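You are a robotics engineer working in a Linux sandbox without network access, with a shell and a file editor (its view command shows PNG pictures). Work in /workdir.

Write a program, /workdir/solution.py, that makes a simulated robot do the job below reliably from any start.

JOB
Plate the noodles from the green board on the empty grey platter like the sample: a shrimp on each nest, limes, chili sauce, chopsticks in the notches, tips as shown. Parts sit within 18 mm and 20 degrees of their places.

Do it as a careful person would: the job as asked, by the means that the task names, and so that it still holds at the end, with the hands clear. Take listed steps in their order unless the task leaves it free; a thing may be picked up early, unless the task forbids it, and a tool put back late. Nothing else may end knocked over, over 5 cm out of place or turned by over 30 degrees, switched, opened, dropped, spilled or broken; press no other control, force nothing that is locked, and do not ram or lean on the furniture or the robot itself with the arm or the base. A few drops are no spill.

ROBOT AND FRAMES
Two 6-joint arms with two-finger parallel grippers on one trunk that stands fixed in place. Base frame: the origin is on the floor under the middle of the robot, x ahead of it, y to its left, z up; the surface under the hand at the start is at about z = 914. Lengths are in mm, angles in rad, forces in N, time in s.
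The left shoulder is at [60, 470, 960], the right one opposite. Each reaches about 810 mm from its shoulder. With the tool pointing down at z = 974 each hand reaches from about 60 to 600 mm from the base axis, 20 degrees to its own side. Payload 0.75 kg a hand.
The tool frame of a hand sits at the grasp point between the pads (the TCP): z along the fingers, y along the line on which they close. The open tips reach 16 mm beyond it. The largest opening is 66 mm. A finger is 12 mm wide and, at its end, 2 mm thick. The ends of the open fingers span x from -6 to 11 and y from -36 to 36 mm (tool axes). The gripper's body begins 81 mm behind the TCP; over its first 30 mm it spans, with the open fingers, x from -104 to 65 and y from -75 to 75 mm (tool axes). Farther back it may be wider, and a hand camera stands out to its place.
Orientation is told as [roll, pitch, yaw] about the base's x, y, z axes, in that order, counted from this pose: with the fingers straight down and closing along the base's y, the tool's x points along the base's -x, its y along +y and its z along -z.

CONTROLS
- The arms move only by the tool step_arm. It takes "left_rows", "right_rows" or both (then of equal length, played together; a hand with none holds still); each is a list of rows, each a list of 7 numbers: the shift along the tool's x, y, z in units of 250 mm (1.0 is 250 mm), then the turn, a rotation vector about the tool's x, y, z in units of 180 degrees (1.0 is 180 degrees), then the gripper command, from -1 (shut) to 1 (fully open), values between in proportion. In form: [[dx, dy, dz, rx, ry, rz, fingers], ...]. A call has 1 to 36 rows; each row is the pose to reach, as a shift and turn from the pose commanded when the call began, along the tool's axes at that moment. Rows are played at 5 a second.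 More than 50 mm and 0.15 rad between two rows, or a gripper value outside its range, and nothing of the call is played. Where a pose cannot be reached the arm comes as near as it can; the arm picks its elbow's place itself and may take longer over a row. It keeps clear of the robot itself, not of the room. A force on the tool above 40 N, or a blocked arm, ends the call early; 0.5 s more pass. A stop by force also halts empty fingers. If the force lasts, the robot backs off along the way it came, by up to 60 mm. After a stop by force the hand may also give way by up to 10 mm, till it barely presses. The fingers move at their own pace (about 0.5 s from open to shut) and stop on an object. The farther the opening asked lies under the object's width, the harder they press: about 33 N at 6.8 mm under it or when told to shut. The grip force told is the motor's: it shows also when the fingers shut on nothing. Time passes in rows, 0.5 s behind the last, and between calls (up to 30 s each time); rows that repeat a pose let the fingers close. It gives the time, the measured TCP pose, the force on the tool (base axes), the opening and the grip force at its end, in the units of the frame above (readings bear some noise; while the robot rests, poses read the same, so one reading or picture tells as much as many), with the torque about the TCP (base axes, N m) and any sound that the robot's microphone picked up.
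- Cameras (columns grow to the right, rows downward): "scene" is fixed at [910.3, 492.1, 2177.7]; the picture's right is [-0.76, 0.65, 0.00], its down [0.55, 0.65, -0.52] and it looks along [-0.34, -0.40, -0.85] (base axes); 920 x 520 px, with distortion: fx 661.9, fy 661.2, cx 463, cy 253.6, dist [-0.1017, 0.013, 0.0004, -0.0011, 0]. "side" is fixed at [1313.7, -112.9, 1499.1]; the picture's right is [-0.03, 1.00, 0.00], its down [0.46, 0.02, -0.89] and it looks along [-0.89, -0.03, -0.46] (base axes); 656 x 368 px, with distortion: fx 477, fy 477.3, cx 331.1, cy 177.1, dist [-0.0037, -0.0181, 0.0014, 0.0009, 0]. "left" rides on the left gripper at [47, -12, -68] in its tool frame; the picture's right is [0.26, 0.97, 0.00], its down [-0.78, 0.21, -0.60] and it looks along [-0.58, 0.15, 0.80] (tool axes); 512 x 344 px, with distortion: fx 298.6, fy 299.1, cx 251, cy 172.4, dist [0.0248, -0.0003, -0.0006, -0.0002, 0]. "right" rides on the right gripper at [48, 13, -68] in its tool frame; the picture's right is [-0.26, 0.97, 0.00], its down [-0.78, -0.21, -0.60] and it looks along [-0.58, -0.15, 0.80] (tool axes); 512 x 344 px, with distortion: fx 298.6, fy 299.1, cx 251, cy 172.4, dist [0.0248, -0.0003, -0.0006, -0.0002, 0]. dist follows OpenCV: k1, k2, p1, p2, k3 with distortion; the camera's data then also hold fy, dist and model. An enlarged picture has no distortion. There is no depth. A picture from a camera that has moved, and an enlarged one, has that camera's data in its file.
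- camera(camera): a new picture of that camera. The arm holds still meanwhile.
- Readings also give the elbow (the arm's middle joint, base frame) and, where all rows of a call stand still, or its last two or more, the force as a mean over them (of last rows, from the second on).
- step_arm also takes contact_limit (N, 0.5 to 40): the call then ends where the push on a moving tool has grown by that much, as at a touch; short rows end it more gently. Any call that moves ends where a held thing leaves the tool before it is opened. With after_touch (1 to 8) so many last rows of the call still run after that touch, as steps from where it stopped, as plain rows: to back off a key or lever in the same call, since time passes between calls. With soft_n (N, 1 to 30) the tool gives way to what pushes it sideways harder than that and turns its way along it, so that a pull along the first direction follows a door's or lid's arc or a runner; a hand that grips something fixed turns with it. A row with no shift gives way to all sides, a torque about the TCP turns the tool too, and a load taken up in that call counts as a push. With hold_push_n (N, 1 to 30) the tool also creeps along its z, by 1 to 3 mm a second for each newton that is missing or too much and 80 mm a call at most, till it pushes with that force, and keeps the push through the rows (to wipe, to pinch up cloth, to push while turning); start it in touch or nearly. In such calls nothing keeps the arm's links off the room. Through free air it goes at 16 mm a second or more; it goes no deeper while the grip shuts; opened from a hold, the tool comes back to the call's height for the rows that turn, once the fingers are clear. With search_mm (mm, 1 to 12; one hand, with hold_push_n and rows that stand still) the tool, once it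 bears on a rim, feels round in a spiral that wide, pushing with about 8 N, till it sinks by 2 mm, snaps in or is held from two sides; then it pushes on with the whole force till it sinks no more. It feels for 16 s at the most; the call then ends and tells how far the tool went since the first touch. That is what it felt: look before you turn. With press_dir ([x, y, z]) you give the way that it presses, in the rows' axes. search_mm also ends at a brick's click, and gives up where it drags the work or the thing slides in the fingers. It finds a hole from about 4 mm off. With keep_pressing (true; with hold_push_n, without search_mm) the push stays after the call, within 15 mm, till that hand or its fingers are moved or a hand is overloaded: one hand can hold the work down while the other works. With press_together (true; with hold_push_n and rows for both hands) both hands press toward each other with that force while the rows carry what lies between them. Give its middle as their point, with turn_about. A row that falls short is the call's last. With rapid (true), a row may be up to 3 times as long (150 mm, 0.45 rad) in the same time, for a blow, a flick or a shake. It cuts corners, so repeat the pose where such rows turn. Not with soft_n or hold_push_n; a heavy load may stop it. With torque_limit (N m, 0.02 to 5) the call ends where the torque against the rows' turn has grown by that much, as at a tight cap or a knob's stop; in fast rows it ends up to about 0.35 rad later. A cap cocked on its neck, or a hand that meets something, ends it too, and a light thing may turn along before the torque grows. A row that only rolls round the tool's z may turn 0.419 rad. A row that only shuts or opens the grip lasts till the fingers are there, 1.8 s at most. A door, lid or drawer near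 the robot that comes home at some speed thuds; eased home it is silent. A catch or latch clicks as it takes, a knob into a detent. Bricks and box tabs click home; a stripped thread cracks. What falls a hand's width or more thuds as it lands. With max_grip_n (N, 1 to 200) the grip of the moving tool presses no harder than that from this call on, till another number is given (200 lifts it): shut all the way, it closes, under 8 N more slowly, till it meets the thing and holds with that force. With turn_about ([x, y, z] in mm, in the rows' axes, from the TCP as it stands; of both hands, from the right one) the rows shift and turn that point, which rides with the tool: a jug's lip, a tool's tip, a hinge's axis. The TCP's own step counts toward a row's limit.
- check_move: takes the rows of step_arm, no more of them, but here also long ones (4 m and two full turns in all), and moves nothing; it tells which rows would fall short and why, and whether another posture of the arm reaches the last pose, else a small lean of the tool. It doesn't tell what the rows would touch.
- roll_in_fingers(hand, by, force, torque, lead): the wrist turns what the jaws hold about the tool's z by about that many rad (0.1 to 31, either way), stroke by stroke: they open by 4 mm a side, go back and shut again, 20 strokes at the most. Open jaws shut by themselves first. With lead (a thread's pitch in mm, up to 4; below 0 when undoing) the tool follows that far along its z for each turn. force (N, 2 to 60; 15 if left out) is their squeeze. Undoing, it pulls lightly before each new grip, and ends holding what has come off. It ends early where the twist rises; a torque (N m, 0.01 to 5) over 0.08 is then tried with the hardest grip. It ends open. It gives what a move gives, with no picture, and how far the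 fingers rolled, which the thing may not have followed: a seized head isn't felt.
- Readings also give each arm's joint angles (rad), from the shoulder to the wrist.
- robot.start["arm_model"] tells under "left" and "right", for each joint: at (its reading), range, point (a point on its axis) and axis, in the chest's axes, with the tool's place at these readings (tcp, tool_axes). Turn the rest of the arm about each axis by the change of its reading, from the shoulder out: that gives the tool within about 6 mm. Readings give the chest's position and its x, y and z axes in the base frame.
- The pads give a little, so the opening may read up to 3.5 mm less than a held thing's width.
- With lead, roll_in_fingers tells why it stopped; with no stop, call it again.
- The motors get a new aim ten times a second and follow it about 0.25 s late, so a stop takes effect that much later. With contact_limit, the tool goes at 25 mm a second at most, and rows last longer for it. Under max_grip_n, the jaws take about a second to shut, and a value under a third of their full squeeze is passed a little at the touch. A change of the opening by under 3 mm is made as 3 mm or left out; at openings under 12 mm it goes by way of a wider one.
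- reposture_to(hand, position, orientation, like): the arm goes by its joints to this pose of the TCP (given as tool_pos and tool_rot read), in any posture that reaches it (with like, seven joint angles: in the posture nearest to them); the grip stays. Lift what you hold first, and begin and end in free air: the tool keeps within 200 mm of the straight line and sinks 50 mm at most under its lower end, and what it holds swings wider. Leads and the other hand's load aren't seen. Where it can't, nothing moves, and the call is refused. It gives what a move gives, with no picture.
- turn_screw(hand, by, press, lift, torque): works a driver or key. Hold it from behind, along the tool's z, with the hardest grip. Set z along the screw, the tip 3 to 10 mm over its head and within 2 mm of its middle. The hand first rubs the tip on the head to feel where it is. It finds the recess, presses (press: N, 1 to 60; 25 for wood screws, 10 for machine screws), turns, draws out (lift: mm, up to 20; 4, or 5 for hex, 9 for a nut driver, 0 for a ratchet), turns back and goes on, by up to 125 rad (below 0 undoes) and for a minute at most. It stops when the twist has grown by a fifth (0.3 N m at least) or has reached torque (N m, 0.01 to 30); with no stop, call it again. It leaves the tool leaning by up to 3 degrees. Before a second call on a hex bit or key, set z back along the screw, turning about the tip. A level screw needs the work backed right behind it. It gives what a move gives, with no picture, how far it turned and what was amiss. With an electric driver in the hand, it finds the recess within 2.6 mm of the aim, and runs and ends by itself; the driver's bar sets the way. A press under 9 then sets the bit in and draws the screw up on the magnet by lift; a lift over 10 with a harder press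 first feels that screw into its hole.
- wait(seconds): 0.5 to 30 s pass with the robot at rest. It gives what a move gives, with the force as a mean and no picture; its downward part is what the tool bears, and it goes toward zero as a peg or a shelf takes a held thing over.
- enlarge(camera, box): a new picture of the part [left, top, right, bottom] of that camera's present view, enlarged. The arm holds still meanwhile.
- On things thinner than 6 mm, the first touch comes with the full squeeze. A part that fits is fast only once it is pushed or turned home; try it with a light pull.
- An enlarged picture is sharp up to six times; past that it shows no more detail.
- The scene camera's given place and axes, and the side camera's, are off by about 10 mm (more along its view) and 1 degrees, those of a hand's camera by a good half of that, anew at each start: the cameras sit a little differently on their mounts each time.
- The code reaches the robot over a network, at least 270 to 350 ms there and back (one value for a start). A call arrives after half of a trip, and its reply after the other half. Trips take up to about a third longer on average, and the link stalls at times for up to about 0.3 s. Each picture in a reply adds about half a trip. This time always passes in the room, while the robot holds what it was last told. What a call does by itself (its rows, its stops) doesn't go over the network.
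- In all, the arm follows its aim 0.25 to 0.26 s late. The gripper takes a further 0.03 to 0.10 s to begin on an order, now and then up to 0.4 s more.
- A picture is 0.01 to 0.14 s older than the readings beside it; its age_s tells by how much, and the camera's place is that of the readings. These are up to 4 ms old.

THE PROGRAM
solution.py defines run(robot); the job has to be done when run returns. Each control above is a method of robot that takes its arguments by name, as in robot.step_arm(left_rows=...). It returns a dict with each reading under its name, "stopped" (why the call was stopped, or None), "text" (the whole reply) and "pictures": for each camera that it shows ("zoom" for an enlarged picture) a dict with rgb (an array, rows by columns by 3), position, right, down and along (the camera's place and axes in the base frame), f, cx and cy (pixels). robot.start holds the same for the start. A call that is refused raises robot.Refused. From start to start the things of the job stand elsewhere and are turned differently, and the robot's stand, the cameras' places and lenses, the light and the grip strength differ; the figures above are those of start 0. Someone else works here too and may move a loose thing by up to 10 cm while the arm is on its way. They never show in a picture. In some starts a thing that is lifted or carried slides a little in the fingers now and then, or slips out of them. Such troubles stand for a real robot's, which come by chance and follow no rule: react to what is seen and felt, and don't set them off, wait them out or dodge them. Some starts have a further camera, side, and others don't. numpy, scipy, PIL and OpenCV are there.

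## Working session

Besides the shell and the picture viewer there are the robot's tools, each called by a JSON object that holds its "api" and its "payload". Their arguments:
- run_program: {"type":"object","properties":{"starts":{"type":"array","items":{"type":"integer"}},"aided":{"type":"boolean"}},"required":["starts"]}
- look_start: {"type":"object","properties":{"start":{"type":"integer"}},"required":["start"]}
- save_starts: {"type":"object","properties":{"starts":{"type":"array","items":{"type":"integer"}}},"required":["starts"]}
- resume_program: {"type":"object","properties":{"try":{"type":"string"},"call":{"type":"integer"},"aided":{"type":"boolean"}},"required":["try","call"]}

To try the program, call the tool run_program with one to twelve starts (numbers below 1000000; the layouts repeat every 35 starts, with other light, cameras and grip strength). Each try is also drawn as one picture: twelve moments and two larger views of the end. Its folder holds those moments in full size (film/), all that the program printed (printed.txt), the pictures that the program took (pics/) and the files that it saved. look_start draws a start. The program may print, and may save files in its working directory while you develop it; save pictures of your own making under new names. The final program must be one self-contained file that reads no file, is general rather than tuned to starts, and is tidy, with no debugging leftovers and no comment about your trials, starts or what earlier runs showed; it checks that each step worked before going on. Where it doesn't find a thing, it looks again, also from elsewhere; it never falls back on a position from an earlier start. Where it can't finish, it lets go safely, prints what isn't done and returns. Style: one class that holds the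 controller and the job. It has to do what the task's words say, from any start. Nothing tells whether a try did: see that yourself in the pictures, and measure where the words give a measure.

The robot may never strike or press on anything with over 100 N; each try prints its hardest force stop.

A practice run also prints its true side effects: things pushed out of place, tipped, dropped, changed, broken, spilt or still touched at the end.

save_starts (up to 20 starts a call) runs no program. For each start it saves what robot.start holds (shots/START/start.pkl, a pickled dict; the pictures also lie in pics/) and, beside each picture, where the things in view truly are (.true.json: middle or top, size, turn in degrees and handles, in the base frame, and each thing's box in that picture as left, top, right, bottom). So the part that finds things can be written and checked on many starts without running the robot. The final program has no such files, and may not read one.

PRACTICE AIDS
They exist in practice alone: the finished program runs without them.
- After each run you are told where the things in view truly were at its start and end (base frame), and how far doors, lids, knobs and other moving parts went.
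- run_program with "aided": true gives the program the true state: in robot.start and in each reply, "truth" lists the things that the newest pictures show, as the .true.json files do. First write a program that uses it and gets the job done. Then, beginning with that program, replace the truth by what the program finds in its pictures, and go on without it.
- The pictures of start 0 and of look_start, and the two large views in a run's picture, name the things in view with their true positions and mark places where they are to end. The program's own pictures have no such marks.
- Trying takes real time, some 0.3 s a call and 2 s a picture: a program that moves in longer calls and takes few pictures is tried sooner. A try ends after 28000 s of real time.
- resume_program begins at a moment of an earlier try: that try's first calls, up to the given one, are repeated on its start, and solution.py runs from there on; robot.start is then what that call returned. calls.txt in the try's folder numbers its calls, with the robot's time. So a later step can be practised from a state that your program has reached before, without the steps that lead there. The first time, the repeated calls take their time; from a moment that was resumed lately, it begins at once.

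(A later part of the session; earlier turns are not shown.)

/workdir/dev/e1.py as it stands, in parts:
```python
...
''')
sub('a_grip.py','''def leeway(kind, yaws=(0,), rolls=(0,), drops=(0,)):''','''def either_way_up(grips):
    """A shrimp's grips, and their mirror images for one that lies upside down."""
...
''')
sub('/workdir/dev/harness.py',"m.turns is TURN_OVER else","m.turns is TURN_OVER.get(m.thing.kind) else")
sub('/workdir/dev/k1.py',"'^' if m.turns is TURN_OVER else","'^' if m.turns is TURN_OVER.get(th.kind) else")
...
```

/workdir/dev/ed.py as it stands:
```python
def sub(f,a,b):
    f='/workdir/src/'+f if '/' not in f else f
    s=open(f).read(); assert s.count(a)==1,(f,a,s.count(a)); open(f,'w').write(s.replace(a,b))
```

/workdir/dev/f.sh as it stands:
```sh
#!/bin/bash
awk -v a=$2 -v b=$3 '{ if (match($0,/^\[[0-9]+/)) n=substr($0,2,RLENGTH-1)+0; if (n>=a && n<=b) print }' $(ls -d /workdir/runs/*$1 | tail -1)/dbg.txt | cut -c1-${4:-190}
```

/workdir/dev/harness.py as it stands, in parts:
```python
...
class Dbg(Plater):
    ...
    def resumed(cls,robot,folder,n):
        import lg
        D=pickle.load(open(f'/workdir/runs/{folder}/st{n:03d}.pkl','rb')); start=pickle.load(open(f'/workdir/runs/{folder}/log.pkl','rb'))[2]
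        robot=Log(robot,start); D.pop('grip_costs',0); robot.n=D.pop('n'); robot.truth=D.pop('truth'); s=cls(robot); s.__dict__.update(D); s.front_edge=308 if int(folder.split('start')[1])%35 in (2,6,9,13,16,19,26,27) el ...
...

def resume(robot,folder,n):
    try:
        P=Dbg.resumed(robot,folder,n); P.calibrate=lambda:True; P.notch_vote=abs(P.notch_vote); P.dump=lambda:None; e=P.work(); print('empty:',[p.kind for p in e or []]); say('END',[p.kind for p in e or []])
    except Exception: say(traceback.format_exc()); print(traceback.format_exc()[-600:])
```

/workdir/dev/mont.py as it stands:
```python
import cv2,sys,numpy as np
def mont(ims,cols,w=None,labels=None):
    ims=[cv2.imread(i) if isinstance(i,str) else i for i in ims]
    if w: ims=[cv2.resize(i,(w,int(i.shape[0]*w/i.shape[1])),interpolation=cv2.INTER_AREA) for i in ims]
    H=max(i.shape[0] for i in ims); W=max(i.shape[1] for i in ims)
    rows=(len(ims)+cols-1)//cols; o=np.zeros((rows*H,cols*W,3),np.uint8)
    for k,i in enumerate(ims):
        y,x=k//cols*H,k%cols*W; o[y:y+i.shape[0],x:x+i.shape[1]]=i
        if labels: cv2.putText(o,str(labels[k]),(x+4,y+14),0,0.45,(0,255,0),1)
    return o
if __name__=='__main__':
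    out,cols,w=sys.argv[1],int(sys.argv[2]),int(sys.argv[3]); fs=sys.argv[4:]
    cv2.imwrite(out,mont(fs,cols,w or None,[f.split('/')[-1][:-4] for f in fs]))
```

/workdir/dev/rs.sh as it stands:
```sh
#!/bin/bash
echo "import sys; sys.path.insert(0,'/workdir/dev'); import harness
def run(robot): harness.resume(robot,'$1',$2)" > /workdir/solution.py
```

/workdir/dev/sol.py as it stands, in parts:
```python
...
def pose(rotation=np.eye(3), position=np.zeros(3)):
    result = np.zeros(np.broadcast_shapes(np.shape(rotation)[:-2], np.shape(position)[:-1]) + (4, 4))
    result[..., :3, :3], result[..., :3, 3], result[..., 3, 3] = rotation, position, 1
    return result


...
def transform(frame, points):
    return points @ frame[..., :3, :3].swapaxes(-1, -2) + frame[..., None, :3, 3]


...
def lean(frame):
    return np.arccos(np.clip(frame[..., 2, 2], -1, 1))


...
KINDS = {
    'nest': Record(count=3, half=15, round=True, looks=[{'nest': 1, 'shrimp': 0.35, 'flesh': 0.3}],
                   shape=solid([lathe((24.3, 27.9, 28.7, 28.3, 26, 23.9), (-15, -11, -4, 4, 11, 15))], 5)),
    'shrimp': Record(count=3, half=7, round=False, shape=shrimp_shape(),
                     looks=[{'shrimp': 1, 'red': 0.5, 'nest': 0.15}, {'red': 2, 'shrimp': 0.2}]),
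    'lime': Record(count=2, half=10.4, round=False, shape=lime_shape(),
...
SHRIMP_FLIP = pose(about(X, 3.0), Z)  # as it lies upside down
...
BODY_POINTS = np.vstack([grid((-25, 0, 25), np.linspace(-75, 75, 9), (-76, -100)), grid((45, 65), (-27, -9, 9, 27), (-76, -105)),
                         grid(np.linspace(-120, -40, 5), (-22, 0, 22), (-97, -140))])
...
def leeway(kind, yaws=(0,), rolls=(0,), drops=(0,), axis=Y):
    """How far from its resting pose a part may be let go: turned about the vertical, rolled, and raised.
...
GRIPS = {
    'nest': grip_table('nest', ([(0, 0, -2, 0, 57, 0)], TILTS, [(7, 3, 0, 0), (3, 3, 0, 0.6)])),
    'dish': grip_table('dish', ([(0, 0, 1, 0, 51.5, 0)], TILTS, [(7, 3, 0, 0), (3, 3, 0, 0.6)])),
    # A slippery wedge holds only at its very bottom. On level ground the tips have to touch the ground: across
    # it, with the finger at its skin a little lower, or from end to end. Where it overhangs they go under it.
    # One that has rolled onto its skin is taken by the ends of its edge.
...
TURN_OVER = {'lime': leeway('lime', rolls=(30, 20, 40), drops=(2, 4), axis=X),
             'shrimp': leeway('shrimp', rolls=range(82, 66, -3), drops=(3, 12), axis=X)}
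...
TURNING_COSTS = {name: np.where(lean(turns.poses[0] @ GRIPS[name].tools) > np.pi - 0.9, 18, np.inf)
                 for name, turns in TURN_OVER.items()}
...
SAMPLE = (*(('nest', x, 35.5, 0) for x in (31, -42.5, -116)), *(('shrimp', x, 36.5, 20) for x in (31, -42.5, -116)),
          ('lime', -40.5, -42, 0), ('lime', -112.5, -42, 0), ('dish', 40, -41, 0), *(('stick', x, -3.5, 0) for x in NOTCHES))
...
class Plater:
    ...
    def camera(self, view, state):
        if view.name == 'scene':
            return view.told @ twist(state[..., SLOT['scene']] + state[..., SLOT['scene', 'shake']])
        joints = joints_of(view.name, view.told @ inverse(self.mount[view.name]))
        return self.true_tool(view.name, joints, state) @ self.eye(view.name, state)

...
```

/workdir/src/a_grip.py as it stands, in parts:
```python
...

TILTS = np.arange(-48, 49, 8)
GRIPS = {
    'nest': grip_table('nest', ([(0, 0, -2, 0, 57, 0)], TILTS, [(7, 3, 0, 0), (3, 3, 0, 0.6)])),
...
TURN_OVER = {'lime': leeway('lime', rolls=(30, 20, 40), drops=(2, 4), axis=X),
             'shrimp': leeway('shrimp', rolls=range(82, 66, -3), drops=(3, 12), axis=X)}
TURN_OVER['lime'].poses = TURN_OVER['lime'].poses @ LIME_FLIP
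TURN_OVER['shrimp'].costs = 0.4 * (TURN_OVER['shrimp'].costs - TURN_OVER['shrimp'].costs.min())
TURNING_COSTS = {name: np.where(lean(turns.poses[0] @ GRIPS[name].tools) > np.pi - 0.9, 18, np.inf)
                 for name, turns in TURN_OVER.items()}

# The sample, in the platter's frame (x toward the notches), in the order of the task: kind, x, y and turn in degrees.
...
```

```bash
cd /workdir/dev; ./f.sh 036_start714 248 300 200 | grep -v '   move' | head -50
```

```text
[249 675s]   see scene p10 b9 
        upd shrimp [324.3 -15.  922.6] by 3.8/179 m0.97 e0.45 err [ 3.6 -0.9  2.6] yaw 0 tilt 172/172
[250 675s]   see scene b10 
[250 675s] PLACES xxx--x----- missing [] real 17s
[250 675s] MOVE shrimp left relay cost 5.8 [465.5 197.4 931.6] lean 0 -> [390.   30.  921.6] err [-0.4 -0.2  0.6] yaw 1 tilt 0/0
[250 675s]   grip w44.0 tilt 0 at [465.7 198.3 942. ]
[252 720s]   see left b10 
        upd shrimp [464.9 198.3 931.6] by 0.5/0 m0.88 e0.95 err [-0.9  0.3  0.6] yaw 1 tilt 0/0
[252 720s]   grip w44.0 tilt 0 at [465.1 199.2 942. ]
[255 728s]    fingers 0.0 -> 42.5 4.8 
[257 731s]    fingers 0.0 -> 42.3 4.2 
[259 736s]   held shrimp shift(tool) [-0.   0.1  0. ] turn [-0.1 -0.   0. ] m0.70 e0.60 err [-0.5  2.3  0.9] yaw -1 tilt 0/3
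[259 736s]   see left p8 
[264 743s]    fingers 53.5 -> 53.4 0.1 
[266 746s]   see left p9 
        upd shrimp [389.2  28.4 921.6] by 0.4/0 m0.86 e0.79 err [0.1 1.8 0.6] yaw -1 tilt 0/0
[268 753s]   see scene p10 b9 
[269 753s]   see scene b10 
[269 753s] PLACES xxx--x----- missing [] real 95s
[269 753s] MOVE shrimp right final cost 3.2 [389.5  28.6 921.6] lean 0 -> [ 567.6 -112.9  957.6] err [0.2 2.2 0.6] yaw -1 tilt 0/0
[269 753s]   grip w43.5 tilt 32 at [390.7  24.1 930.7]
[271 776s]   see right p8 
        upd shrimp [389.8  26.4 921.6] by 1.9/0 m0.89 e0.68 err [0.5 0.2 0.6] yaw -1 tilt 0/0
[271 776s]   grip w43.5 tilt 24 at [390.7  22.8 931.5]
[275 786s]    fingers 0.0 -> 42.3 3.8 
[277 789s]    fingers 0.0 -> 42.3 3.6 
[280 804s]   held shrimp shift(tool) [ 0.  0. -0.] turn [0.  1.7 0.1] m0.68 e0.70 err [ 0.9 -2.3  1.2] yaw -5 tilt 2/2
[280 804s]   see right p10 
[285 812s]    fingers 53.3 -> 53.2 0.1 
[287 814s]   see right p10 
        upd shrimp [ 567.2 -113.1  957.6] by 1.8/0 m0.85 e0.59 err [ 1.7 -2.5  0.6] yaw -5 tilt 0/0
[290 830s]   see scene p10 b9 
[291 830s]   see scene b10 
[291 830s] PLACES xxx-xx----- missing [] real 182s
[291 830s] MOVE shrimp right flip cost 14.4 [324.  -15.  922.6] lean 172 -> [360.    0.  921.6] err [ 3.6 -0.9  2.6] yaw 0 tilt 172/172
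[291 830s]   grip w43.0 tilt 48 at [331.  -19.7 934. ]
[293 847s]   see right p8 b1 WRONG
        upd shrimp [324.4 -14.9 922.6] by 0.0/0 m0.74 e0.27 err [ 3.7 -0.8  2.6] yaw 0 tilt 172/172
[293 847s]   grip w43.0 tilt 48 at [331.4 -19.6 934. ]
[297 856s]    fingers 0.0 -> 41.5 3.8 
[299 859s]    fingers 0.0 -> 41.5 4.1 
```

```bash
cd /workdir/dev; ./f.sh 036_start714 292 345 200 | head -60; cat pv.py | head -20
```

```text
[292 847s]    move r 36 to [360.7 -39.5 966.1] err [ 0.4 -0.8  3.4] 0.5 up -0.2 w 53.2 0.1   
[293 847s]   see right p8 b1 WRONG
        upd shrimp [324.4 -14.9 922.6] by 0.0/0 m0.74 e0.27 err [ 3.7 -0.8  2.6] yaw 0 tilt 172/172
[293 847s]   grip w43.0 tilt 48 at [331.4 -19.6 934. ]
[294 851s]    move r 8 to [353.7 -34.4 958.1] err [ 1.8 -0.7  1. ] 0.3 up 1.6 w 53.2 0.1   
[295 853s]    move r 6 to [331.4 -19.6 934. ] err [-0.2  1.   1.9] 0.6 up -1.0 w 53.2 0.2   
[296 854s]    move r 6 to [331.4 -19.6 934. ] err [ 0.8  0.5 -0. ] 0.4 up -0.7 w 53.2 0.0   
[297 856s]    fingers 0.0 -> 41.5 3.8 
[298 858s]    move r 3 to [332.7 -19.1 942.3] err [1.2 1.  1.6] 0.3 up -2.9 w 41.5 4.1   
[299 859s]    fingers 0.0 -> 41.5 4.1 
[300 865s]    move r 24 to [349.5  -6.1 969.1] err [-3.1 -0.7 -0.4] 0.4 up 0.6 w 41.5 3.8   
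[301 865s]   held shrimp shift(tool) [-0.   0.   1.8] turn [-0.  -6.9 -0.1] m0.64 e0.33 err [-2.1 -0.7  1.5] yaw 1 tilt 82/77
[301 865s]   see right p5 b10 
[302 867s]    move r 6 to [347.8  -6.  962.6] err [-1.  -0.7  1.8] 0.5 up 0.9 w 41.5 3.7   
[303 868s]    move r 6 to [347.8  -6.  962.6] err [-0.2  0.1  1. ] 0.5 up 0.1 w 41.5 3.8   
[304 870s]    move r 3 to [347.8  -6.  955.6] err [0.7 0.8 1.4] 0.5 up 1.2 w 41.5 4.1   
[305 871s]    fingers 52.5 -> 52.5 0.0 
[306 874s]    move r 10 to [313.1 -25.8 985.1] err [-1.   0.7 -1.8] 0.2 up -1.5 w 52.5 0.2   
[307 874s]   see right p10 b10 
        LOST shrimp [360.6   1.3 921.6] m-0.67 err [88.9 25.8  1.6] yaw -19 tilt 0/172
[309 887s]    move r 42 to [ 250. -700. 1140.] err [-0.6  0.5  1. ] 0.2 up -3.7 w 52.5 0.1   
[310 887s]   see scene p10 b9 
[311 887s]   see scene b10 
[312 887s]   see scene p10 b9 
        NEW shrimp [274.6 -25.9 922.6] m0.97 e0.52 err [ 2.9 -1.2  2.6] yaw 1 tilt 172/172
[313 887s]   see scene b10 
[313 887s] PLACES xxx-xx----- missing [] real 282s
[313 887s] MOVE shrimp left flip cost 13.6 [274.6 -25.9 922.6] lean 172 -> [360.    0.  921.6] err [ 2.9 -1.1  2.6] yaw 1 tilt 172/172
[313 887s]   grip w44.0 tilt 48 at [280.6 -21.1 932.5]
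[314 916s]    move l 36 to [310.9  -2.2 964.6] err [-1.5 -1.3 -0.4] 0.6 up -0.1 w 56.4 0.1   
[315 916s]   see left  
        upd shrimp [274.6 -25.9 922.6] by 0.0/0 m0.87 e0.36 err [ 2.9 -1.1  2.6] yaw 1 tilt 172/172
[315 916s]   grip w44.0 tilt 48 at [280.6 -21.1 932.5]
[316 920s]    move l 8 to [303.3  -6.9 956.6] err [ 0.5 -0.2 -0.1] 0.7 up -0.8 w 56.4 0.3   
[317 922s]    move l 6 to [280.6 -21.1 932.5] err [-1.   1.   0.6] 0.5 up 1.2 w 56.4 0.1   
[318 923s]    move l 6 to [280.6 -21.1 932.5] err [ 0.2 -0.1 -0.2] 0.1 up 0.3 w 56.4 0.3   
[319 926s]    fingers 0.0 -> 42.2 4.8 
[320 927s]    move l 3 to [281.1 -21.9 941.3] err [ 1.   0.4 -0.7] 0.4 up -1.8 w 42.2 4.9   
[321 929s]    fingers 0.0 -> 42.2 5.0 
[323 941s]    move l 24 to [367.8   7.4 967.7] err [ 0.3  1.3 -0.9] 0.6 up -0.0 w 42.2 4.9   
[324 941s]   held shrimp shift(tool) [-0.  -0.   0.9] turn [-0.   0.4 -1.6] m0.51 e0.42 err [0.8 3.1 2.4] yaw -4 tilt 73/74
[324 941s]   see left p8 
[325 943s]    move l 6 to [367.9   8.4 961.4] err [-1.4  0.1  1.3] 0.2 up 0.2 w 42.2 4.4   
[326 945s]    move l 6 to [367.9   8.4 961.4] err [-0.2 -0.1  0.5] 0.1 up -1.0 w 42.2 4.2   
[327 946s]    move l 3 to [367.9   8.4 954.4] err [ 0.8 -0.7  0.1] 0.3 up 1.1 w 42.2 4.6   
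[328 948s]    fingers 53.2 -> 53.0 0.0 
[329 950s]    move l 10 to [392.5  35.3 985.9] err [-0.3  1.5 -0.1] 0.3 up -2.3 w 53.0 0.0   
[330 950s]   see left p5 
        LOST shrimp [360.6   0.2 921.6] m-0.63 err [-79.8 -14.8   0.6] yaw -145 tilt 0/0
[331 958s]    move l 42 to [ 250.  700. 1140.] err [ 1.7  0.5 -1.1] 0.2 up -0.7 w 53.0 0.1   
[332 958s]   see scene p10 b9 
        NEW shrimp [440.6  13.8 921.6] m1.06 e0.68 err [ 0.3 -1.4  0.6] yaw -1 tilt 0/0
[333 958s]   see scene b10 
[333 958s] PLACES xxx-xx----- missing [] real 370s
[333 958s] MOVE shrimp right final cost 3.3 [440.7  13.8 921.6] lean 0 -> [ 496.8 -132.2  957.6] err [ 0.2 -1.4  0.6] yaw -1 tilt 0/0
[333 958s]   grip w41.0 tilt 24 at [432.9  15.8 933.8]
[335 976s]    move r 36 to [413.4  16.7 977.6] err [-0.7  4.2 -0.4] 0.4 up 0.0 w 52.5 0.0   
[336 976s]   see right p6 
        upd shrimp [440.6  13.2 921.6] by 0.0/0 m0.85 e0.44 err [ 0.3 -1.5  0.6] yaw -1 tilt 0/0
[336 976s]   grip w41.0 tilt 24 at [432.9  15.2 933.8]
# python pv.py run:n ... -> raw pictures of calls
from replay import *
from mont import mont
import glob,os
ims=[]
for a in sys.argv[1:]:
    f,k=a.split(':'); d=glob.glob(f'/workdir/runs/*{f}')[-1]; R=Replay(os.path.basename(d))
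    for kk in k.split(','):
        im=R.get(int(kk))['pictures'].popitem()[1]['rgb'][...,::-1].copy(); im=cv2.resize(im,(690,390)); cv2.putText(im,f'{f}:{kk}',(5,20),0,.6,(0,0,255),2); ims.append(im)
cv2.imwrite('/tmp/m.png',mont(ims,2))
```

```bash
cd /workdir; sed -n '300,308p' runs/036_start714/calls.txt | cut -c1-150; wc -l runs/036_start714/calls.txt; cat > solution.py <<'E'
import numpy as np
def run(robot):
    def show(tag):
        r=robot.camera(camera='right')
        print(tag,[(t['centre'],t['yaw'],t['tilt']) for t in r['truth'] if 'shrimp' in t['name'] and t['centre'][0]<450 and t['centre'][1]<100],r['right_tool_pos'],r['right_gripper_width'])
        robot.enlarge(camera='scene',box=[380,200,600,325])
    show('before')
    g=2*52.5/66-1
    robot.step_arm(right_rows=[[0,0,0,0,0,0,g]]*2); show('open')
    robot.wait(seconds=1); show('waited')
    for k in range(4):
        robot.step_arm(right_rows=[[0,0,-12/250,0,0,0,g]]); show('back')
E
```

```text
300 865.2 s step_arm
301 865.6 s camera
302 867.3 s step_arm
303 868.4 s step_arm
304 869.9 s step_arm
305 871.4 s step_arm
306 873.5 s step_arm
307 873.9 s camera
308 882.8 s step_arm
502 runs/036_start714/calls.txt
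```

{"api": "resume_program", "payload": {"try": "036_start714", "call": 304, "aided": true}}

```text
start 714: the program crashed; ended at 871 s after 1 calls; force stops 0; side effects: sd shrimp1 is still touched; sd shrimp1 does not stay where it was left; picture: runs/037_start714/film.png
truly, at the start (base frame, mm): oblong platter middle [513.0, -92.0, 923.0], turned -165.0 degrees; noodle nest middle [521.0, 464.0, 939.0], turned -57.0 degrees; noodle nest middle [571.0, 378.0, 937.0], turned -3.0 degrees; noodle nest middle [568.0, 276.0, 939.0], turned 180.0 degrees; jumbo shrimp middle [430.0, 436.0, 931.0], turned -83.0 degrees; jumbo shrimp middle [463.0, 274.0, 931.0], turned 80.0 degrees; jumbo shrimp middle [463.0, 194.0, 931.0], turned 81.0 degrees; lime wedge middle [529.0, 170.0, 934.0], turned -57.0 degrees; lime wedge middle [317.0, 211.0, 931.0], turned 3.0 degrees; chili sauce dish middle [373.0, 132.0, 931.0], turned -147.0 degrees; red chopstick middle [385.0, 355.0, 942.0], turned -173.0 degrees; red chopstick middle [349.0, 351.0, 942.0], turned -173.0 degrees; garnish board middle [444.0, 327.0, 926.0], turned -83.0 degrees
truly, at the end (base frame, mm): oblong platter middle [513.0, -92.0, 923.0], turned -165.0 degrees; noodle nest middle [626.0, -101.0, 935.0], turned -117.0 degrees; noodle nest middle [492.0, -134.0, 935.0], turned -99.0 degrees; noodle nest middle [563.0, -114.0, 935.0], turned 143.0 degrees; jumbo shrimp middle [626.0, -99.0, 957.0], turned -143.0 degrees; jumbo shrimp middle [359.0, -2.0, 948.0], turned 99.0 degrees; jumbo shrimp middle [564.0, -116.0, 957.0], turned -137.0 degrees; lime wedge middle [529.0, 170.0, 934.0], turned -57.0 degrees; lime wedge middle [317.0, 211.0, 931.0], turned 3.0 degrees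; chili sauce dish middle [373.0, 132.0, 931.0], turned -147.0 degrees; red chopstick middle [385.0, 355.0, 942.0], turned -173.0 degrees; red chopstick middle [349.0, 351.0, 942.0], turned -173.0 degrees; garnish board middle [444.0, 327.0, 926.0], turned -83.0 degrees
Traceback (most recent call last):
  File "solution.py", line 7, in run
    show('before')
    ~~~~^^^^^^^^^^
  File "solution.py", line 5, in show
    print(tag,[(t['centre'],t['yaw'],t['tilt']) for t in r['truth'] if 'shrimp' in t['name'] and t['centre'][0]<450 and t['centre'][1]<100],r['right_tool_pos'],r['right_gripper_width'])
                                                                                                                                            ~^^^^^^^^^^^^^^^^^^
KeyError: 'right_tool_pos'
```

```bash
cd /workdir; sed -i "s/,r\['right_tool_pos'\],r\['right_gripper_width'\]//" solution.py
```

```text
(no output)
```

{"api": "resume_program", "payload": {"try": "036_start714", "call": 304, "aided": true}}

```text
start 714: the program ran to its end; ended at 887 s after 20 calls; force stops 0; side effects: none; picture: runs/038_start714/film.png
truly, at the start (base frame, mm): oblong platter middle [513.0, -92.0, 923.0], turned -165.0 degrees; noodle nest middle [521.0, 464.0, 939.0], turned -57.0 degrees; noodle nest middle [571.0, 378.0, 937.0], turned -3.0 degrees; noodle nest middle [568.0, 276.0, 939.0], turned 180.0 degrees; jumbo shrimp middle [430.0, 436.0, 931.0], turned -83.0 degrees; jumbo shrimp middle [463.0, 274.0, 931.0], turned 80.0 degrees; jumbo shrimp middle [463.0, 194.0, 931.0], turned 81.0 degrees; lime wedge middle [529.0, 170.0, 934.0], turned -57.0 degrees; lime wedge middle [317.0, 211.0, 931.0], turned 3.0 degrees; chili sauce dish middle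 [373.0, 132.0, 931.0], turned -147.0 degrees; red chopstick middle [385.0, 355.0, 942.0], turned -173.0 degrees; red chopstick middle [349.0, 351.0, 942.0], turned -173.0 degrees; garnish board middle [444.0, 327.0, 926.0], turned -83.0 degrees
truly, at the end (base frame, mm): oblong platter middle [513.0, -92.0, 923.0], turned -165.0 degrees; noodle nest middle [626.0, -101.0, 935.0], turned -117.0 degrees; noodle nest middle [492.0, -134.0, 935.0], turned -99.0 degrees; noodle nest middle [563.0, -114.0, 935.0], turned 143.0 degrees; jumbo shrimp middle [626.0, -99.0, 957.0], turned -143.0 degrees; jumbo shrimp middle [275.0, -32.0, 920.0], turned 122.0 degrees; jumbo shrimp middle [564.0, -116.0, 957.0], turned -137.0 degrees; lime wedge middle [529.0, 170.0, 934.0], turned -57.0 degrees; lime wedge middle [317.0, 211.0, 931.0], turned 3.0 degrees; chili sauce dish middle [373.0, 132.0, 931.0], turned -147.0 degrees; red chopstick middle [385.0, 355.0, 942.0], turned -173.0 degrees; red chopstick middle [349.0, 351.0, 942.0], turned -173.0 degrees; garnish board middle [444.0, 327.0, 926.0], turned -83.0 degrees
before [([359.0, -2.0, 948.0], 99.0, 76)]
open [([275.0, -32.0, 920.0], 122.0, 172)]
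waited [([275.0, -32.0, 920.0], 122.0, 172)]
back [([275.0, -32.0, 920.0], 122.0, 172)]
back [([275.0, -32.0, 920.0], 122.0, 172)]
back [([275.0, -32.0, 920.0], 122.0, 172)]
back [([275.0, -32.0, 920.0], 122.0, 172)]
```

```bash
cd /workdir; cat > dev/t1.py <<'E'
import numpy as np
from scipy.spatial.transform import Rotation as Ro
def run(robot,hand,way,turn=0):
    def show(tag):
        r=robot.camera(camera=hand); r=robot.camera(camera='scene') if tag=='open' else r
        print(tag,[(t['centre'],t['yaw'],t['tilt']) for t in r['truth'] if 'shrimp' in t['name'] and t['centre'][0]<470 and -80<t['centre'][1]<100])
    r=robot.wait(seconds=.5); R=Ro.from_euler('xyz',r[hand+'_tool_rot']).as_matrix()@np.diag([-1,1,-1.]); p=np.array(r[hand+'_tool_pos'])
    back=-R[:,2]*(1,1,0); back/=np.linalg.norm(back); at=np.zeros(3)
    for b,d in way:
        to=b*back+(0,0,-d); n=int(np.linalg.norm(to-at)/3)+1
        r=robot.step_arm(**{hand+'_rows':[[*(R.T@(to-at)*(k+1)/n/250),0,0,0,-1] for k in range(n)]}); at=to
        print(np.round(np.array(r[hand+'_tool_pos'])-p,1),r[hand+'_gripper_width'],r['stopped']); show('held')
    g=2*52.5/66-1
    robot.step_arm(**{hand+'_rows':[[0,0,0,0,0,0,g]]*2}); show('open')
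E
cat > solution.py <<'E'
import sys; sys.path.insert(0,'/workdir/dev'); import t1
def run(robot): t1.run(robot,'right',[(0,11)])
E
```

```text
(no output)
```

{"api": "resume_program", "payload": {"try": "036_start714", "call": 304, "aided": true}}

```text
start 714: the program ran to its end; ended at 877 s after 6 calls; force stops 0; side effects: none; picture: runs/039_start714/film.png
truly, at the start (base frame, mm): oblong platter middle [513.0, -92.0, 923.0], turned -165.0 degrees; noodle nest middle [521.0, 464.0, 939.0], turned -57.0 degrees; noodle nest middle [571.0, 378.0, 937.0], turned -3.0 degrees; noodle nest middle [568.0, 276.0, 939.0], turned 180.0 degrees; jumbo shrimp middle [430.0, 436.0, 931.0], turned -83.0 degrees; jumbo shrimp middle [463.0, 274.0, 931.0], turned 80.0 degrees; jumbo shrimp middle [463.0, 194.0, 931.0], turned 81.0 degrees; lime wedge middle [529.0, 170.0, 934.0], turned -57.0 degrees; lime wedge middle [317.0, 211.0, 931.0], turned 3.0 degrees; chili sauce dish middle [373.0, 132.0, 931.0], turned -147.0 degrees; red chopstick middle [385.0, 355.0, 942.0], turned -173.0 degrees; red chopstick middle [349.0, 351.0, 942.0], turned -173.0 degrees; garnish board middle [444.0, 327.0, 926.0], turned -83.0 degrees
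truly, at the end (base frame, mm): oblong platter middle [513.0, -92.0, 923.0], turned -165.0 degrees; noodle nest middle [626.0, -101.0, 935.0], turned -117.0 degrees; noodle nest middle [492.0, -134.0, 935.0], turned -99.0 degrees; noodle nest middle [563.0, -114.0, 935.0], turned 143.0 degrees; jumbo shrimp middle [626.0, -99.0, 957.0], turned -143.0 degrees; jumbo shrimp middle [349.0, 4.0, 921.0], turned 103.0 degrees; jumbo shrimp middle [564.0, -116.0, 957.0], turned -137.0 degrees; lime wedge middle [529.0, 170.0, 934.0], turned -57.0 degrees; lime wedge middle [317.0, 211.0, 931.0], turned 3.0 degrees; chili sauce dish middle [373.0, 132.0, 931.0], turned -147.0 degrees; red chopstick middle [385.0, 355.0, 942.0], turned -173.0 degrees; red chopstick middle [349.0, 351.0, 942.0], turned -173.0 degrees; garnish board middle [444.0, 327.0, 926.0], turned -83.0 degrees
[ -0.7   0.1 -10.4] 41.8 None
held [([358.0, -2.0, 937.0], 99.0, 77)]
open [([349.0, 4.0, 921.0], 103.0, 0)]
```

```bash
cd /workdir; sed -i 's/(0,11)/(0,6)/' solution.py
```

```text
(no output)
```

{"api": "resume_program", "payload": {"try": "036_start714", "call": 304, "aided": true}}

```text
start 714: the program ran to its end; ended at 877 s after 6 calls; force stops 0; side effects: none; picture: runs/040_start714/film.png
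truly, at the start (base frame, mm): oblong platter middle [513.0, -92.0, 923.0], turned -165.0 degrees; noodle nest middle [521.0, 464.0, 939.0], turned -57.0 degrees; noodle nest middle [571.0, 378.0, 937.0], turned -3.0 degrees; noodle nest middle [568.0, 276.0, 939.0], turned 180.0 degrees; jumbo shrimp middle [430.0, 436.0, 931.0], turned -83.0 degrees; jumbo shrimp middle [463.0, 274.0, 931.0], turned 80.0 degrees; jumbo shrimp middle [463.0, 194.0, 931.0], turned 81.0 degrees; lime wedge middle [529.0, 170.0, 934.0], turned -57.0 degrees; lime wedge middle [317.0, 211.0, 931.0], turned 3.0 degrees; chili sauce dish middle [373.0, 132.0, 931.0], turned -147.0 degrees; red chopstick middle [385.0, 355.0, 942.0], turned -173.0 degrees; red chopstick middle [349.0, 351.0, 942.0], turned -173.0 degrees; garnish board middle [444.0, 327.0, 926.0], turned -83.0 degrees
truly, at the end (base frame, mm): oblong platter middle [513.0, -92.0, 923.0], turned -165.0 degrees; noodle nest middle [626.0, -101.0, 935.0], turned -117.0 degrees; noodle nest middle [492.0, -134.0, 935.0], turned -99.0 degrees; noodle nest middle [563.0, -114.0, 935.0], turned 143.0 degrees; jumbo shrimp middle [626.0, -99.0, 957.0], turned -143.0 degrees; jumbo shrimp middle [340.0, 13.0, 921.0], turned 108.0 degrees; jumbo shrimp middle [564.0, -116.0, 957.0], turned -137.0 degrees; lime wedge middle [529.0, 170.0, 934.0], turned -57.0 degrees; lime wedge middle [317.0, 211.0, 931.0], turned 3.0 degrees; chili sauce dish middle [373.0, 132.0, 931.0], turned -147.0 degrees; red chopstick middle [385.0, 355.0, 942.0], turned -173.0 degrees; red chopstick middle [349.0, 351.0, 942.0], turned -173.0 degrees; garnish board middle [444.0, 327.0, 926.0], turned -83.0 degrees
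[-0.6 -0.1 -5.4] 41.8 None
held [([358.0, -2.0, 942.0], 99.0, 76)]
open [([340.0, 13.0, 921.0], 108.0, 0)]
```

```bash
cd /workdir; sed -i 's/(0,6)/(0,11),(0,14),(0,17),(0,20)/' solution.py
```

```text
(no output)
```

{"api": "resume_program", "payload": {"try": "036_start714", "call": 304, "aided": true}}

```text
start 714: the program ran to its end; ended at 883 s after 12 calls; force stops 0; side effects: none; picture: runs/041_start714/film.png
truly, at the start (base frame, mm): oblong platter middle [513.0, -92.0, 923.0], turned -165.0 degrees; noodle nest middle [521.0, 464.0, 939.0], turned -57.0 degrees; noodle nest middle [571.0, 378.0, 937.0], turned -3.0 degrees; noodle nest middle [568.0, 276.0, 939.0], turned 180.0 degrees; jumbo shrimp middle [430.0, 436.0, 931.0], turned -83.0 degrees; jumbo shrimp middle [463.0, 274.0, 931.0], turned 80.0 degrees; jumbo shrimp middle [463.0, 194.0, 931.0], turned 81.0 degrees; lime wedge middle [529.0, 170.0, 934.0], turned -57.0 degrees; lime wedge middle [317.0, 211.0, 931.0], turned 3.0 degrees; chili sauce dish middle [373.0, 132.0, 931.0], turned -147.0 degrees; red chopstick middle [385.0, 355.0, 942.0], turned -173.0 degrees; red chopstick middle [349.0, 351.0, 942.0], turned -173.0 degrees; garnish board middle [444.0, 327.0, 926.0], turned -83.0 degrees
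truly, at the end (base frame, mm): oblong platter middle [513.0, -92.0, 923.0], turned -165.0 degrees; noodle nest middle [626.0, -101.0, 935.0], turned -117.0 degrees; noodle nest middle [492.0, -134.0, 935.0], turned -99.0 degrees; noodle nest middle [563.0, -114.0, 935.0], turned 143.0 degrees; jumbo shrimp middle [626.0, -99.0, 957.0], turned -143.0 degrees; jumbo shrimp middle [345.0, 6.0, 921.0], turned 120.0 degrees; jumbo shrimp middle [564.0, -116.0, 957.0], turned -137.0 degrees; lime wedge middle [529.0, 170.0, 934.0], turned -57.0 degrees; lime wedge middle [317.0, 211.0, 931.0], turned 3.0 degrees; chili sauce dish middle [373.0, 132.0, 931.0], turned -147.0 degrees; red chopstick middle [385.0, 355.0, 942.0], turned -173.0 degrees; red chopstick middle [349.0, 351.0, 942.0], turned -173.0 degrees; garnish board middle [444.0, 327.0, 926.0], turned -83.0 degrees
[ -0.7   0.1 -10.4] 41.8 None
held [([358.0, -2.0, 937.0], 99.0, 77)]
[ -1.   -0.5 -12.5] 41.8 None
held [([358.0, -3.0, 935.0], 99.0, 76)]
[ -1.9   0.9 -14.7] 41.7 None
held [([357.0, -2.0, 933.0], 99.0, 74)]
[ -3.2   1.6 -15.8] 41.0 None
held [([356.0, -2.0, 933.0], 98.0, 71)]
open [([345.0, 6.0, 921.0], 120.0, 0)]
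```

```bash
cd /workdir/dev; export OMP_NUM_THREADS=1; python - <<'E'
from sol import *
for kind,T in (('lime',TURN_OVER['lime']),('shrimp',leeway('shrimp',rolls=(79,),axis=X))):
    G=GRIPS[kind]; tools=T.poses[0]@G.tools; body=transform(tools,BODY_POINTS)[...,2].min(-1)+KINDS[kind].half
    rest=(SHRIMP_FLIP if kind=='shrimp' else pose())@G.tools; b0=transform(rest,BODY_POINTS)[...,2].min(-1)+KINDS[kind].half
    for k in np.where((lean(tools)>np.pi-1)&(lean(rest)>np.pi-1)&((G.costs<.8)|(kind=='lime')))[0]: print(kind,k,G.widths[k],G.heights[k].round(1),'pick',(180-np.degrees(lean(rest[k]))).round(),b0[k].round(),'put',(180-np.degrees(lean(tools[k]))).round(),body[k].round(),TURNING_COSTS[kind][k])
E
```

```text
lime 43 52.0 1.3 pick 40.0 12.0 put 50.0 17.0 18.0
lime 44 52.0 1.3 pick 48.0 -11.0 put 42.0 32.0 18.0
lime 46 52.0 1.3 pick 40.0 35.0 put 50.0 -16.0 18.0
lime 47 52.0 1.3 pick 48.0 20.0 put 42.0 7.0 18.0
lime 330 52.0 -4.0 pick 40.0 7.0 put 50.0 23.0 18.0
lime 331 52.0 -2.5 pick 40.0 8.0 put 50.0 23.0 18.0
lime 332 52.0 -4.0 pick 48.0 -16.0 put 42.0 38.0 18.0
lime 333 52.0 -2.5 pick 48.0 -15.0 put 42.0 38.0 18.0
lime 356 52.0 -4.0 pick 40.0 30.0 put 50.0 -10.0 18.0
lime 357 52.0 -2.5 pick 40.0 31.0 put 50.0 -10.0 18.0
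lime 358 52.0 -4.0 pick 48.0 15.0 put 42.0 13.0 18.0
lime 359 52.0 -2.5 pick 48.0 17.0 put 42.0 13.0 18.0
shrimp 564 44.0 2.0 pick 40.0 12.0 put 53.0 25.0 18.0
shrimp 568 44.0 2.0 pick 48.0 -11.0 put 45.0 40.0 18.0
shrimp 616 44.0 2.0 pick 40.0 35.0 put 53.0 -10.0 18.0
shrimp 620 44.0 2.0 pick 48.0 20.0 put 45.0 12.0 18.0
shrimp 668 44.0 2.0 pick 40.0 12.0 put 54.0 17.0 18.0
shrimp 672 44.0 2.0 pick 48.0 -11.0 put 46.0 32.0 18.0
shrimp 720 44.0 2.0 pick 40.0 35.0 put 54.0 -17.0 18.0
shrimp 724 44.0 2.0 pick 48.0 20.0 put 46.0 5.0 18.0
shrimp 772 41.0 2.0 pick 40.0 12.0 put 55.0 21.0 inf
shrimp 776 41.0 2.0 pick 48.0 -11.0 put 47.0 35.0 18.0
shrimp 824 41.0 2.0 pick 40.0 35.0 put 55.0 -12.0 inf
shrimp 828 41.0 2.0 pick 48.0 20.0 put 47.0 10.0 18.0
shrimp 880 43.0 2.0 pick 48.0 -11.0 put 51.0 27.0 18.0
shrimp 932 43.0 2.0 pick 48.0 20.0 put 51.0 4.0 18.0
shrimp 984 43.5 2.0 pick 48.0 -11.0 put 55.0 15.0 inf
shrimp 1036 43.5 2.0 pick 48.0 20.0 put 55.0 -0.0 inf
```

```bash
cd /workdir/dev; export OMP_NUM_THREADS=1; python - <<'E'
from ed import sub
sub('a_grip.py',"rolls=range(82, 66, -3), drops=(3, 12), axis=X)","rolls=range(79, 63, -3), axis=X)")
sub('a_grip.py','''TURNING_COSTS = {name: np.where(lean(turns.poses[0] @ GRIPS[name].tools) > np.pi - 0.9, 18, np.inf)
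                 for name, turns in TURN_OVER.items()}
''','''TURNING_COSTS = {name: turning_costs(name, turns.poses[0]) for name, turns in TURN_OVER.items()}
''')
sub('a_grip.py','''TILTS = np.arange(-48, 49, 8)
''','''def turning_costs(kind, turned):
    """Infinite for the grips with which a part cannot be held so turned over level ground."""
    tools = turned @ GRIPS[kind].tools
    clear = transform(tools, BODY_POINTS)[..., 2].min(-1) + KINDS[kind].half > 6
    return np.where(clear & (lean(tools) > np.pi - 0.96), 18, np.inf)


TILTS = np.arange(-48, 49, 8)
''')
E
./mk.sh; timeout 570 python k5.py
```

```text
0 at [468.  55. 933.] yaw 81: L>23[16,16] L^16[48,45 roll 79 d0 w44 [360.  60. 932.]] R1[24,24]
0 at [426.  83. 933.] yaw 73: L>23[16,16] L^16[48,48 roll 76 d1 w44 [450.  90. 932.]] L2[32,32]
0 at [363.  66. 933.] yaw -179: L^16[40,55 roll 79 d0 w41 [360.  60. 932.]] L2[32,32]
0 at [437. 166. 933.] yaw -44: L>22[0,0] L^16[48,48 roll 76 d1 w44 [450.  90. 932.]] L2[32,32]
6 at [597. 250. 933.] yaw 179: L^15[40,56 roll 76 d1 w44 [450. -90. 928.]] R3[32,32]
6 at [599. 259. 933.] yaw 153: L^16[40,55 roll 79 d0 w41 [420. -90. 928.]] R3[32,32]
6 at [571. -41. 929.] yaw 174: L^22[48,49 roll 79 d0 w41 [420. -90. 928.]] R4[8,17]
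6 at [559. 148. 933.] yaw 21: L>24[24,24] L^17[40,57 roll 76 d1 w44 [420. -90. 928.]] R3[32,32]
14 at [430. 416. 933.] yaw 36: L^15[40,56 roll 76 d1 w44 [420.  30. 922.]] R3[32,32]
14 at [478. -43. 929.] yaw 147: ~10 R>24[8,8] R^15[40,56 roll 76 d1 w44 [360.   0. 922.]] R0[8,8]
14 at [436. 441. 933.] yaw 137: L^17[40,56 roll 76 d1 w44 [375. -75. 928.]] ~15 R10[16,32]
14 at [481. -76. 929.] yaw -154: L^12[40,56 roll 76 d1 w44 [360.   0. 922.]] R0[8,8]
2 at [564. 196. 933.] yaw 102: L>26[8,8] R^14[48,48 roll 76 d1 w44 [420. -90. 928.]] R0[8,8]
2 at [585.  32. 923.] yaw 107: STUCK
2 at [543. 153. 933.] yaw 102: L>26[8,8] R^14[48,48 roll 76 d1 w44 [420. -90. 928.]] R0[8,8]
2 at [484. 155. 933.] yaw 149: L>27[16,16] R^14[48,48 roll 76 d1 w44 [ 420. -120.  928.]] R1[16,16]
9 at [516. -94. 959.] yaw -135: R^11[48,56 roll 70 d1 w41 [ 435. -120.  928.]] R1[16,16]
9 at [445.  43. 923.] yaw -111: ~8 R^17[40,56 roll 79 d0 w41 [ 435. -120.  928.]] R1[8,8]
9 at [513. -86. 959.] yaw -125: R^10[48,57 roll 67 d0 w44 [ 435. -120.  928.]] R1[16,16]
9 at [482. 362. 933.] yaw 172: L^13[40,56 roll 76 d1 w44 [435.  30. 922.]] R1[24,24]
3 at [448. -90. 959.] yaw 132: R>22[8,8] R^13[40,56 roll 76 d1 w44 [375. -45. 928.]] R0[8,8]
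3 at [416. 442. 933.] yaw -143: ~8 ~8 L^12[40,57 roll 76 d1 w44 [375. -75. 928.]] R1[16,16]
3 at [453. 341. 933.] yaw -66: L^15[40,54 roll 79 d0 w44 [360.   0. 928.]] L1[8,8]
3 at [453. 399. 933.] yaw -93: L^13[40,55 roll 79 d0 w41 [360.   0. 928.]] L1[8,8]
```

```bash
cd /workdir; python - <<'E'
import sys; sys.path.insert(0,'dev')
from ed import sub
sub('/workdir/dev/harness.py','''def resume(robot,folder,n):
    try:
        P=Dbg.resumed(robot,folder,n);''','''def resume(robot,folder,n,upto=None):
    try:
        P=Dbg.resumed(robot,folder,n)
        if upto: sol.SAMPLE=sol.SAMPLE[:upto]
        P.x=0;''')
E
sed -i 's/\$2)"/$2,$3)"/' dev/rs.sh; dev/rs.sh 035_start706 276 6; cat solution.py
```

```text
import sys; sys.path.insert(0,'/workdir/dev'); import harness
def run(robot): harness.resume(robot,'035_start706',276,6)
```

{"api": "resume_program", "payload": {"try": "035_start706", "call": 276, "aided": true}}

```text
start 706: the program ran to its end; ended at 1597 s after 230 calls; force stops 0; side effects: none; picture: runs/042_start706/film.png
truly, at the start (base frame, mm): oblong platter middle [521.0, -97.0, 923.0], turned -166.0 degrees; noodle nest middle [590.0, 333.0, 939.0], turned -97.0 degrees; noodle nest middle [579.0, 246.0, 939.0], turned -97.0 degrees; noodle nest middle [360.0, 281.0, 935.0], turned -92.0 degrees; jumbo shrimp middle [631.0, 408.0, 926.0], turned 172.0 degrees; jumbo shrimp middle [504.0, 273.0, 931.0], turned -27.0 degrees; jumbo shrimp middle [495.0, 199.0, 931.0], turned 43.0 degrees; lime wedge middle [595.0, 92.0, 934.0], turned -15.0 degrees; lime wedge middle [582.0, 179.0, 934.0], turned -152.0 degrees; chili sauce dish middle [390.0, 71.0, 932.0], turned 9.0 degrees; red chopstick middle [449.0, 280.0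, 942.0], turned 173.0 degrees; red chopstick middle [413.0, 284.0, 942.0], turned 173.0 degrees; garnish board middle [499.0, 238.0, 926.0], turned -97.0 degrees; sample dish middle [451.0, -451.0, 966.0], turned -90.0 degrees
truly, at the end (base frame, mm): oblong platter middle [521.0, -100.0, 923.0], turned -166.0 degrees; noodle nest middle [572.0, -126.0, 935.0], turned -143.0 degrees; noodle nest middle [635.0, -113.0, 935.0], turned -155.0 degrees; noodle nest middle [499.0, -142.0, 935.0], turned -69.0 degrees; jumbo shrimp middle [501.0, -141.0, 957.0], turned -143.0 degrees; jumbo shrimp middle [572.0, -124.0, 957.0], turned -150.0 degrees; jumbo shrimp middle [636.0, -110.0, 957.0], turned -144.0 degrees; lime wedge middle [595.0, 92.0, 934.0], turned -15.0 degrees; lime wedge middle [582.0, 179.0, 934.0], turned -152.0 degrees; chili sauce dish middle [389.0, 64.0, 931.0], turned 12.0 degrees; red chopstick middle [449.0, 280.0, 942.0], turned 173.0 degrees; red chopstick middle [413.0, 284.0, 942.0], turned 173.0 degrees; sample dish middle [451.0, -451.0, 966.0], turned -90.0 degrees
empty: []
```

```bash
cd /workdir/dev; ./f.sh 042_start706 248 500 200 | grep -v '   move\|  see\|fingers\|  grip\|PLACES' | head -50
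```

```text
        upd shrimp [663.6 198.2 922.6] by 1.7/179 m0.99 e0.64 err [ 1.1 -0.6  2.6] yaw 2 tilt 172/172
[278 734s] MOVE shrimp left flip cost 18.4 [663.6 198.2 922.6] lean 172 -> [420.  -90.  927.6] err [ 1.1 -0.6  2.6] yaw 2 tilt 172/172
        upd shrimp [664.5 197.8 922.6] by 0.0/0 m0.75 e0.38 err [ 1.1 -0.5  2.6] yaw 2 tilt 172/172
        NEW shrimp [595.3  29.5 931.1] m0.68 e0.55 err [-1.8 -1.6 -2.9] yaw -22 tilt 55/68
[296 800s] MOVE shrimp left shove cost 23.6 [595.3  29.6 931.1] lean 56 -> [554.3 -21.4 951. ] err [-1.8 -1.5 -2.9] yaw -22 tilt 56/68
        upd shrimp [596.7  31.2 932.6] by 2.3/24 m0.88 e0.56 err [-0.5 -0.5 -1.4] yaw -0 tilt 70/68
        NEW shrimp [592.7  26.2 931.2] m0.87 e0.60 err [ 1.5 -0.4 -0.8] yaw -14 tilt 47/49
[308 856s] MOVE shrimp left shove cost 23.5 [592.6  26.3 931.2] lean 48 -> [551.3 -25.3 949.6] err [ 1.5 -0.3 -0.8] yaw -14 tilt 48/49
        upd shrimp [593.8  26.1 929.9] by 1.6/12 m0.96 e0.74 err [ 2.6 -0.7 -2.1] yaw -1 tilt 48/49
        NEW shrimp [601.7  26.1 936.7] m0.75 e0.72 err [ 2.6 -0.6  4.7] yaw 131 tilt 116/53
[321 902s] MOVE shrimp left shove cost 24.1 [601.7  26.2 936.7] lean 116 -> [641.   60.4 933. ] err [ 2.6 -0.5  4.7] yaw 131 tilt 116/53
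        upd shrimp [596.7  29.3 932.4] by 7.7/162 m0.78 e0.61 err [-2.5  3.   0.4] yaw 36 tilt 67/53
        upd shrimp [602.1  25.  933.7] by 7.1/35 m0.75 e0.26 err [ 2.9 -1.3  1.7] yaw 5 tilt 70/53
        upd shrimp [601.8  25.5 936.7] by 3.1/173 m0.69 e0.68 err [ 2.6 -0.7  4.7] yaw 132 tilt 116/53
[326 931s] MOVE shrimp left shove cost 24.1 [601.8  25.5 936.7] lean 116 -> [641.2  59.8 933. ] err [ 2.6 -0.7  4.7] yaw 132 tilt 116/53
        LOST shrimp [602.2  25.1 936.7] m0.72 err [ 2.8 -0.9  4.7] yaw 132 tilt 116/53
        NEW shrimp [610.6  17.2 951.7] m0.77 e0.48 err [11.5 -8.9 19.7] yaw 100 tilt 112/53
[335 959s] MOVE shrimp left shove cost 22.2 [610.6  17.2 951.7] lean 112 -> [567.6 -37.3 942.1] err [11.5 -8.9 19.7] yaw 99 tilt 112/53
        LOST shrimp [610.7  17.2 951.7] m0.85 err [11.5 -8.9 19.7] yaw 99 tilt 112/53
        NEW shrimp [601.9  26.8 935.2] m0.67 e0.48 err [2.8 0.8 3.2] yaw 107 tilt 121/53
[343 1018s] MOVE shrimp left shove cost 23.2 [601.8  26.9 935.2] lean 120 -> [558.9 -27.4 948.2] err [2.8 0.9 3.2] yaw 107 tilt 120/53
        upd shrimp [602.   26.9 935.2] by 0.0/0 m0.80 e0.35 err [3.  0.6 3.2] yaw 107 tilt 120/53
        NEW shrimp [592.   22.3 926.7] m0.87 e0.55 err [-0.3 -0.  -0.3] yaw 7 tilt 31/25
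[360 1077s] MOVE shrimp right shove cost 22.6 [592.1  22.2 926.7] lean 31 -> [561.9  38.3 946.3] err [-0.2  0.  -0.3] yaw 8 tilt 31/25
        upd shrimp [592.6  21.6 926.7] by 0.0/0 m0.56 e0.31 err [-0.   0.  -0.3] yaw 7 tilt 31/25
        NEW shrimp [601.7  12.9 938.7] m0.83 e0.32 err [ 9.2 -8.6 11.7] yaw -30 tilt 10/25
[378 1137s] MOVE shrimp right final cost 4.7 [601.7  12.9 938.7] lean 9 -> [ 501.2 -138.6  957.6] err [ 9.2 -8.5 11.7] yaw -30 tilt 9/25
        LOST shrimp [601.9  13.2 938.7] m0.41 err [ 9.2 -8.4 11.7] yaw -30 tilt 9/25
[381 1172s] PICK FAILED
        NEW shrimp [592.6  20.6 927. ] m0.81 e0.41 err [ 0.1 -0.9  0. ] yaw 15 tilt 28/25
[386 1182s] MOVE shrimp right shove cost 22.6 [592.6  20.7 927. ] lean 28 -> [561.7  37.5 946.3] err [ 0.1 -0.8  0. ] yaw 15 tilt 28/25
        upd shrimp [592.6  20.7 927. ] by 0.0/0 m0.50 e0.39 err [ 0.2 -0.8  0. ] yaw 15 tilt 28/25
        NEW shrimp [591.8  21.2 926.4] m0.83 e0.52 err [-0.5 -0.2 -0.6] yaw 8 tilt 29/25
[402 1241s] MOVE shrimp right shove cost 22.6 [591.8  21.3 926.4] lean 29 -> [561.5  37.5 946.3] err [-0.5 -0.1 -0.6] yaw 8 tilt 29/25
        upd shrimp [592.   21.4 926.4] by 0.0/0 m0.59 e0.34 err [-0.4 -0.  -0.6] yaw 8 tilt 29/25
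        NEW shrimp [592.5  21.1 927.6] m0.89 e0.51 err [ 0.2 -0.3  1.6] yaw 12 tilt 33/24
[417 1298s] MOVE shrimp right shove cost 22.6 [592.5  21.3 927.6] lean 33 -> [562.   37.6 946.3] err [ 0.2 -0.2  1.6] yaw 12 tilt 33/24
        upd shrimp [592.6  21.3 927.6] by 0.0/0 m0.48 e0.40 err [ 0.3 -0.1  1.6] yaw 12 tilt 33/24
        NEW shrimp [592.1  20.8 927. ] m0.83 e0.46 err [-0.2 -0.5  1. ] yaw 17 tilt 29/24
[434 1358s] MOVE shrimp right shove cost 22.6 [592.1  21.  927. ] lean 29 -> [561.1  37.8 946.3] err [-0.2 -0.4  1. ] yaw 16 tilt 29/24
        upd shrimp [592.2  21.  927. ] by 0.0/0 m0.49 e0.43 err [-0.1 -0.4  1. ] yaw 16 tilt 29/24
        NEW shrimp [590.6  21.6 926.4] m0.85 e0.59 err [-0.7 -0.7  1.4] yaw 14 tilt 26/17
[451 1417s] MOVE shrimp right shove cost 22.5 [590.5  21.8 926.4] lean 26 -> [560.   38.2 946.3] err [-0.7 -0.6  1.4] yaw 14 tilt 26/17
        upd shrimp [590.5  22.  926.4] by 0.0/0 m0.70 e0.33 err [-0.7 -0.6  1.4] yaw 14 tilt 26/17
        NEW shrimp [590.1  22.6 921.6] m0.76 e0.61 err [0.9 0.2 0.6] yaw 0 tilt 0/0
[468 1475s] MOVE shrimp left relay cost 12.1 [590.   22.8 921.6] lean 1 -> [420.  -90.  927.6] err [0.9 0.3 0.6] yaw 1 tilt 1/0
        upd shrimp [589.4  22.8 920.4] by 1.5/0 m0.82 e0.72 err [ 0.3  0.2 -0.6] yaw 0 tilt 1/0
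[478 1525s]   held shrimp shift(tool) [-0.  -0.1  0. ] turn [0.8 0.6 0.4] m0.47 e0.68 err [-0.9  0.7 -1.3] yaw -5 tilt 1/3
        upd shrimp [419.3 -89.9 927.6] by 0.4/0 m0.60 e0.57 err [-1.7  0.5  0.6] yaw -5 tilt 0/0
[486 1542s] MOVE shrimp right final cost 0.5 [419.3 -90.  927.6] lean 0 -> [ 500.9 -138.3  957.6] err [-1.8  0.3  0.6] yaw -1 tilt 0/0
```

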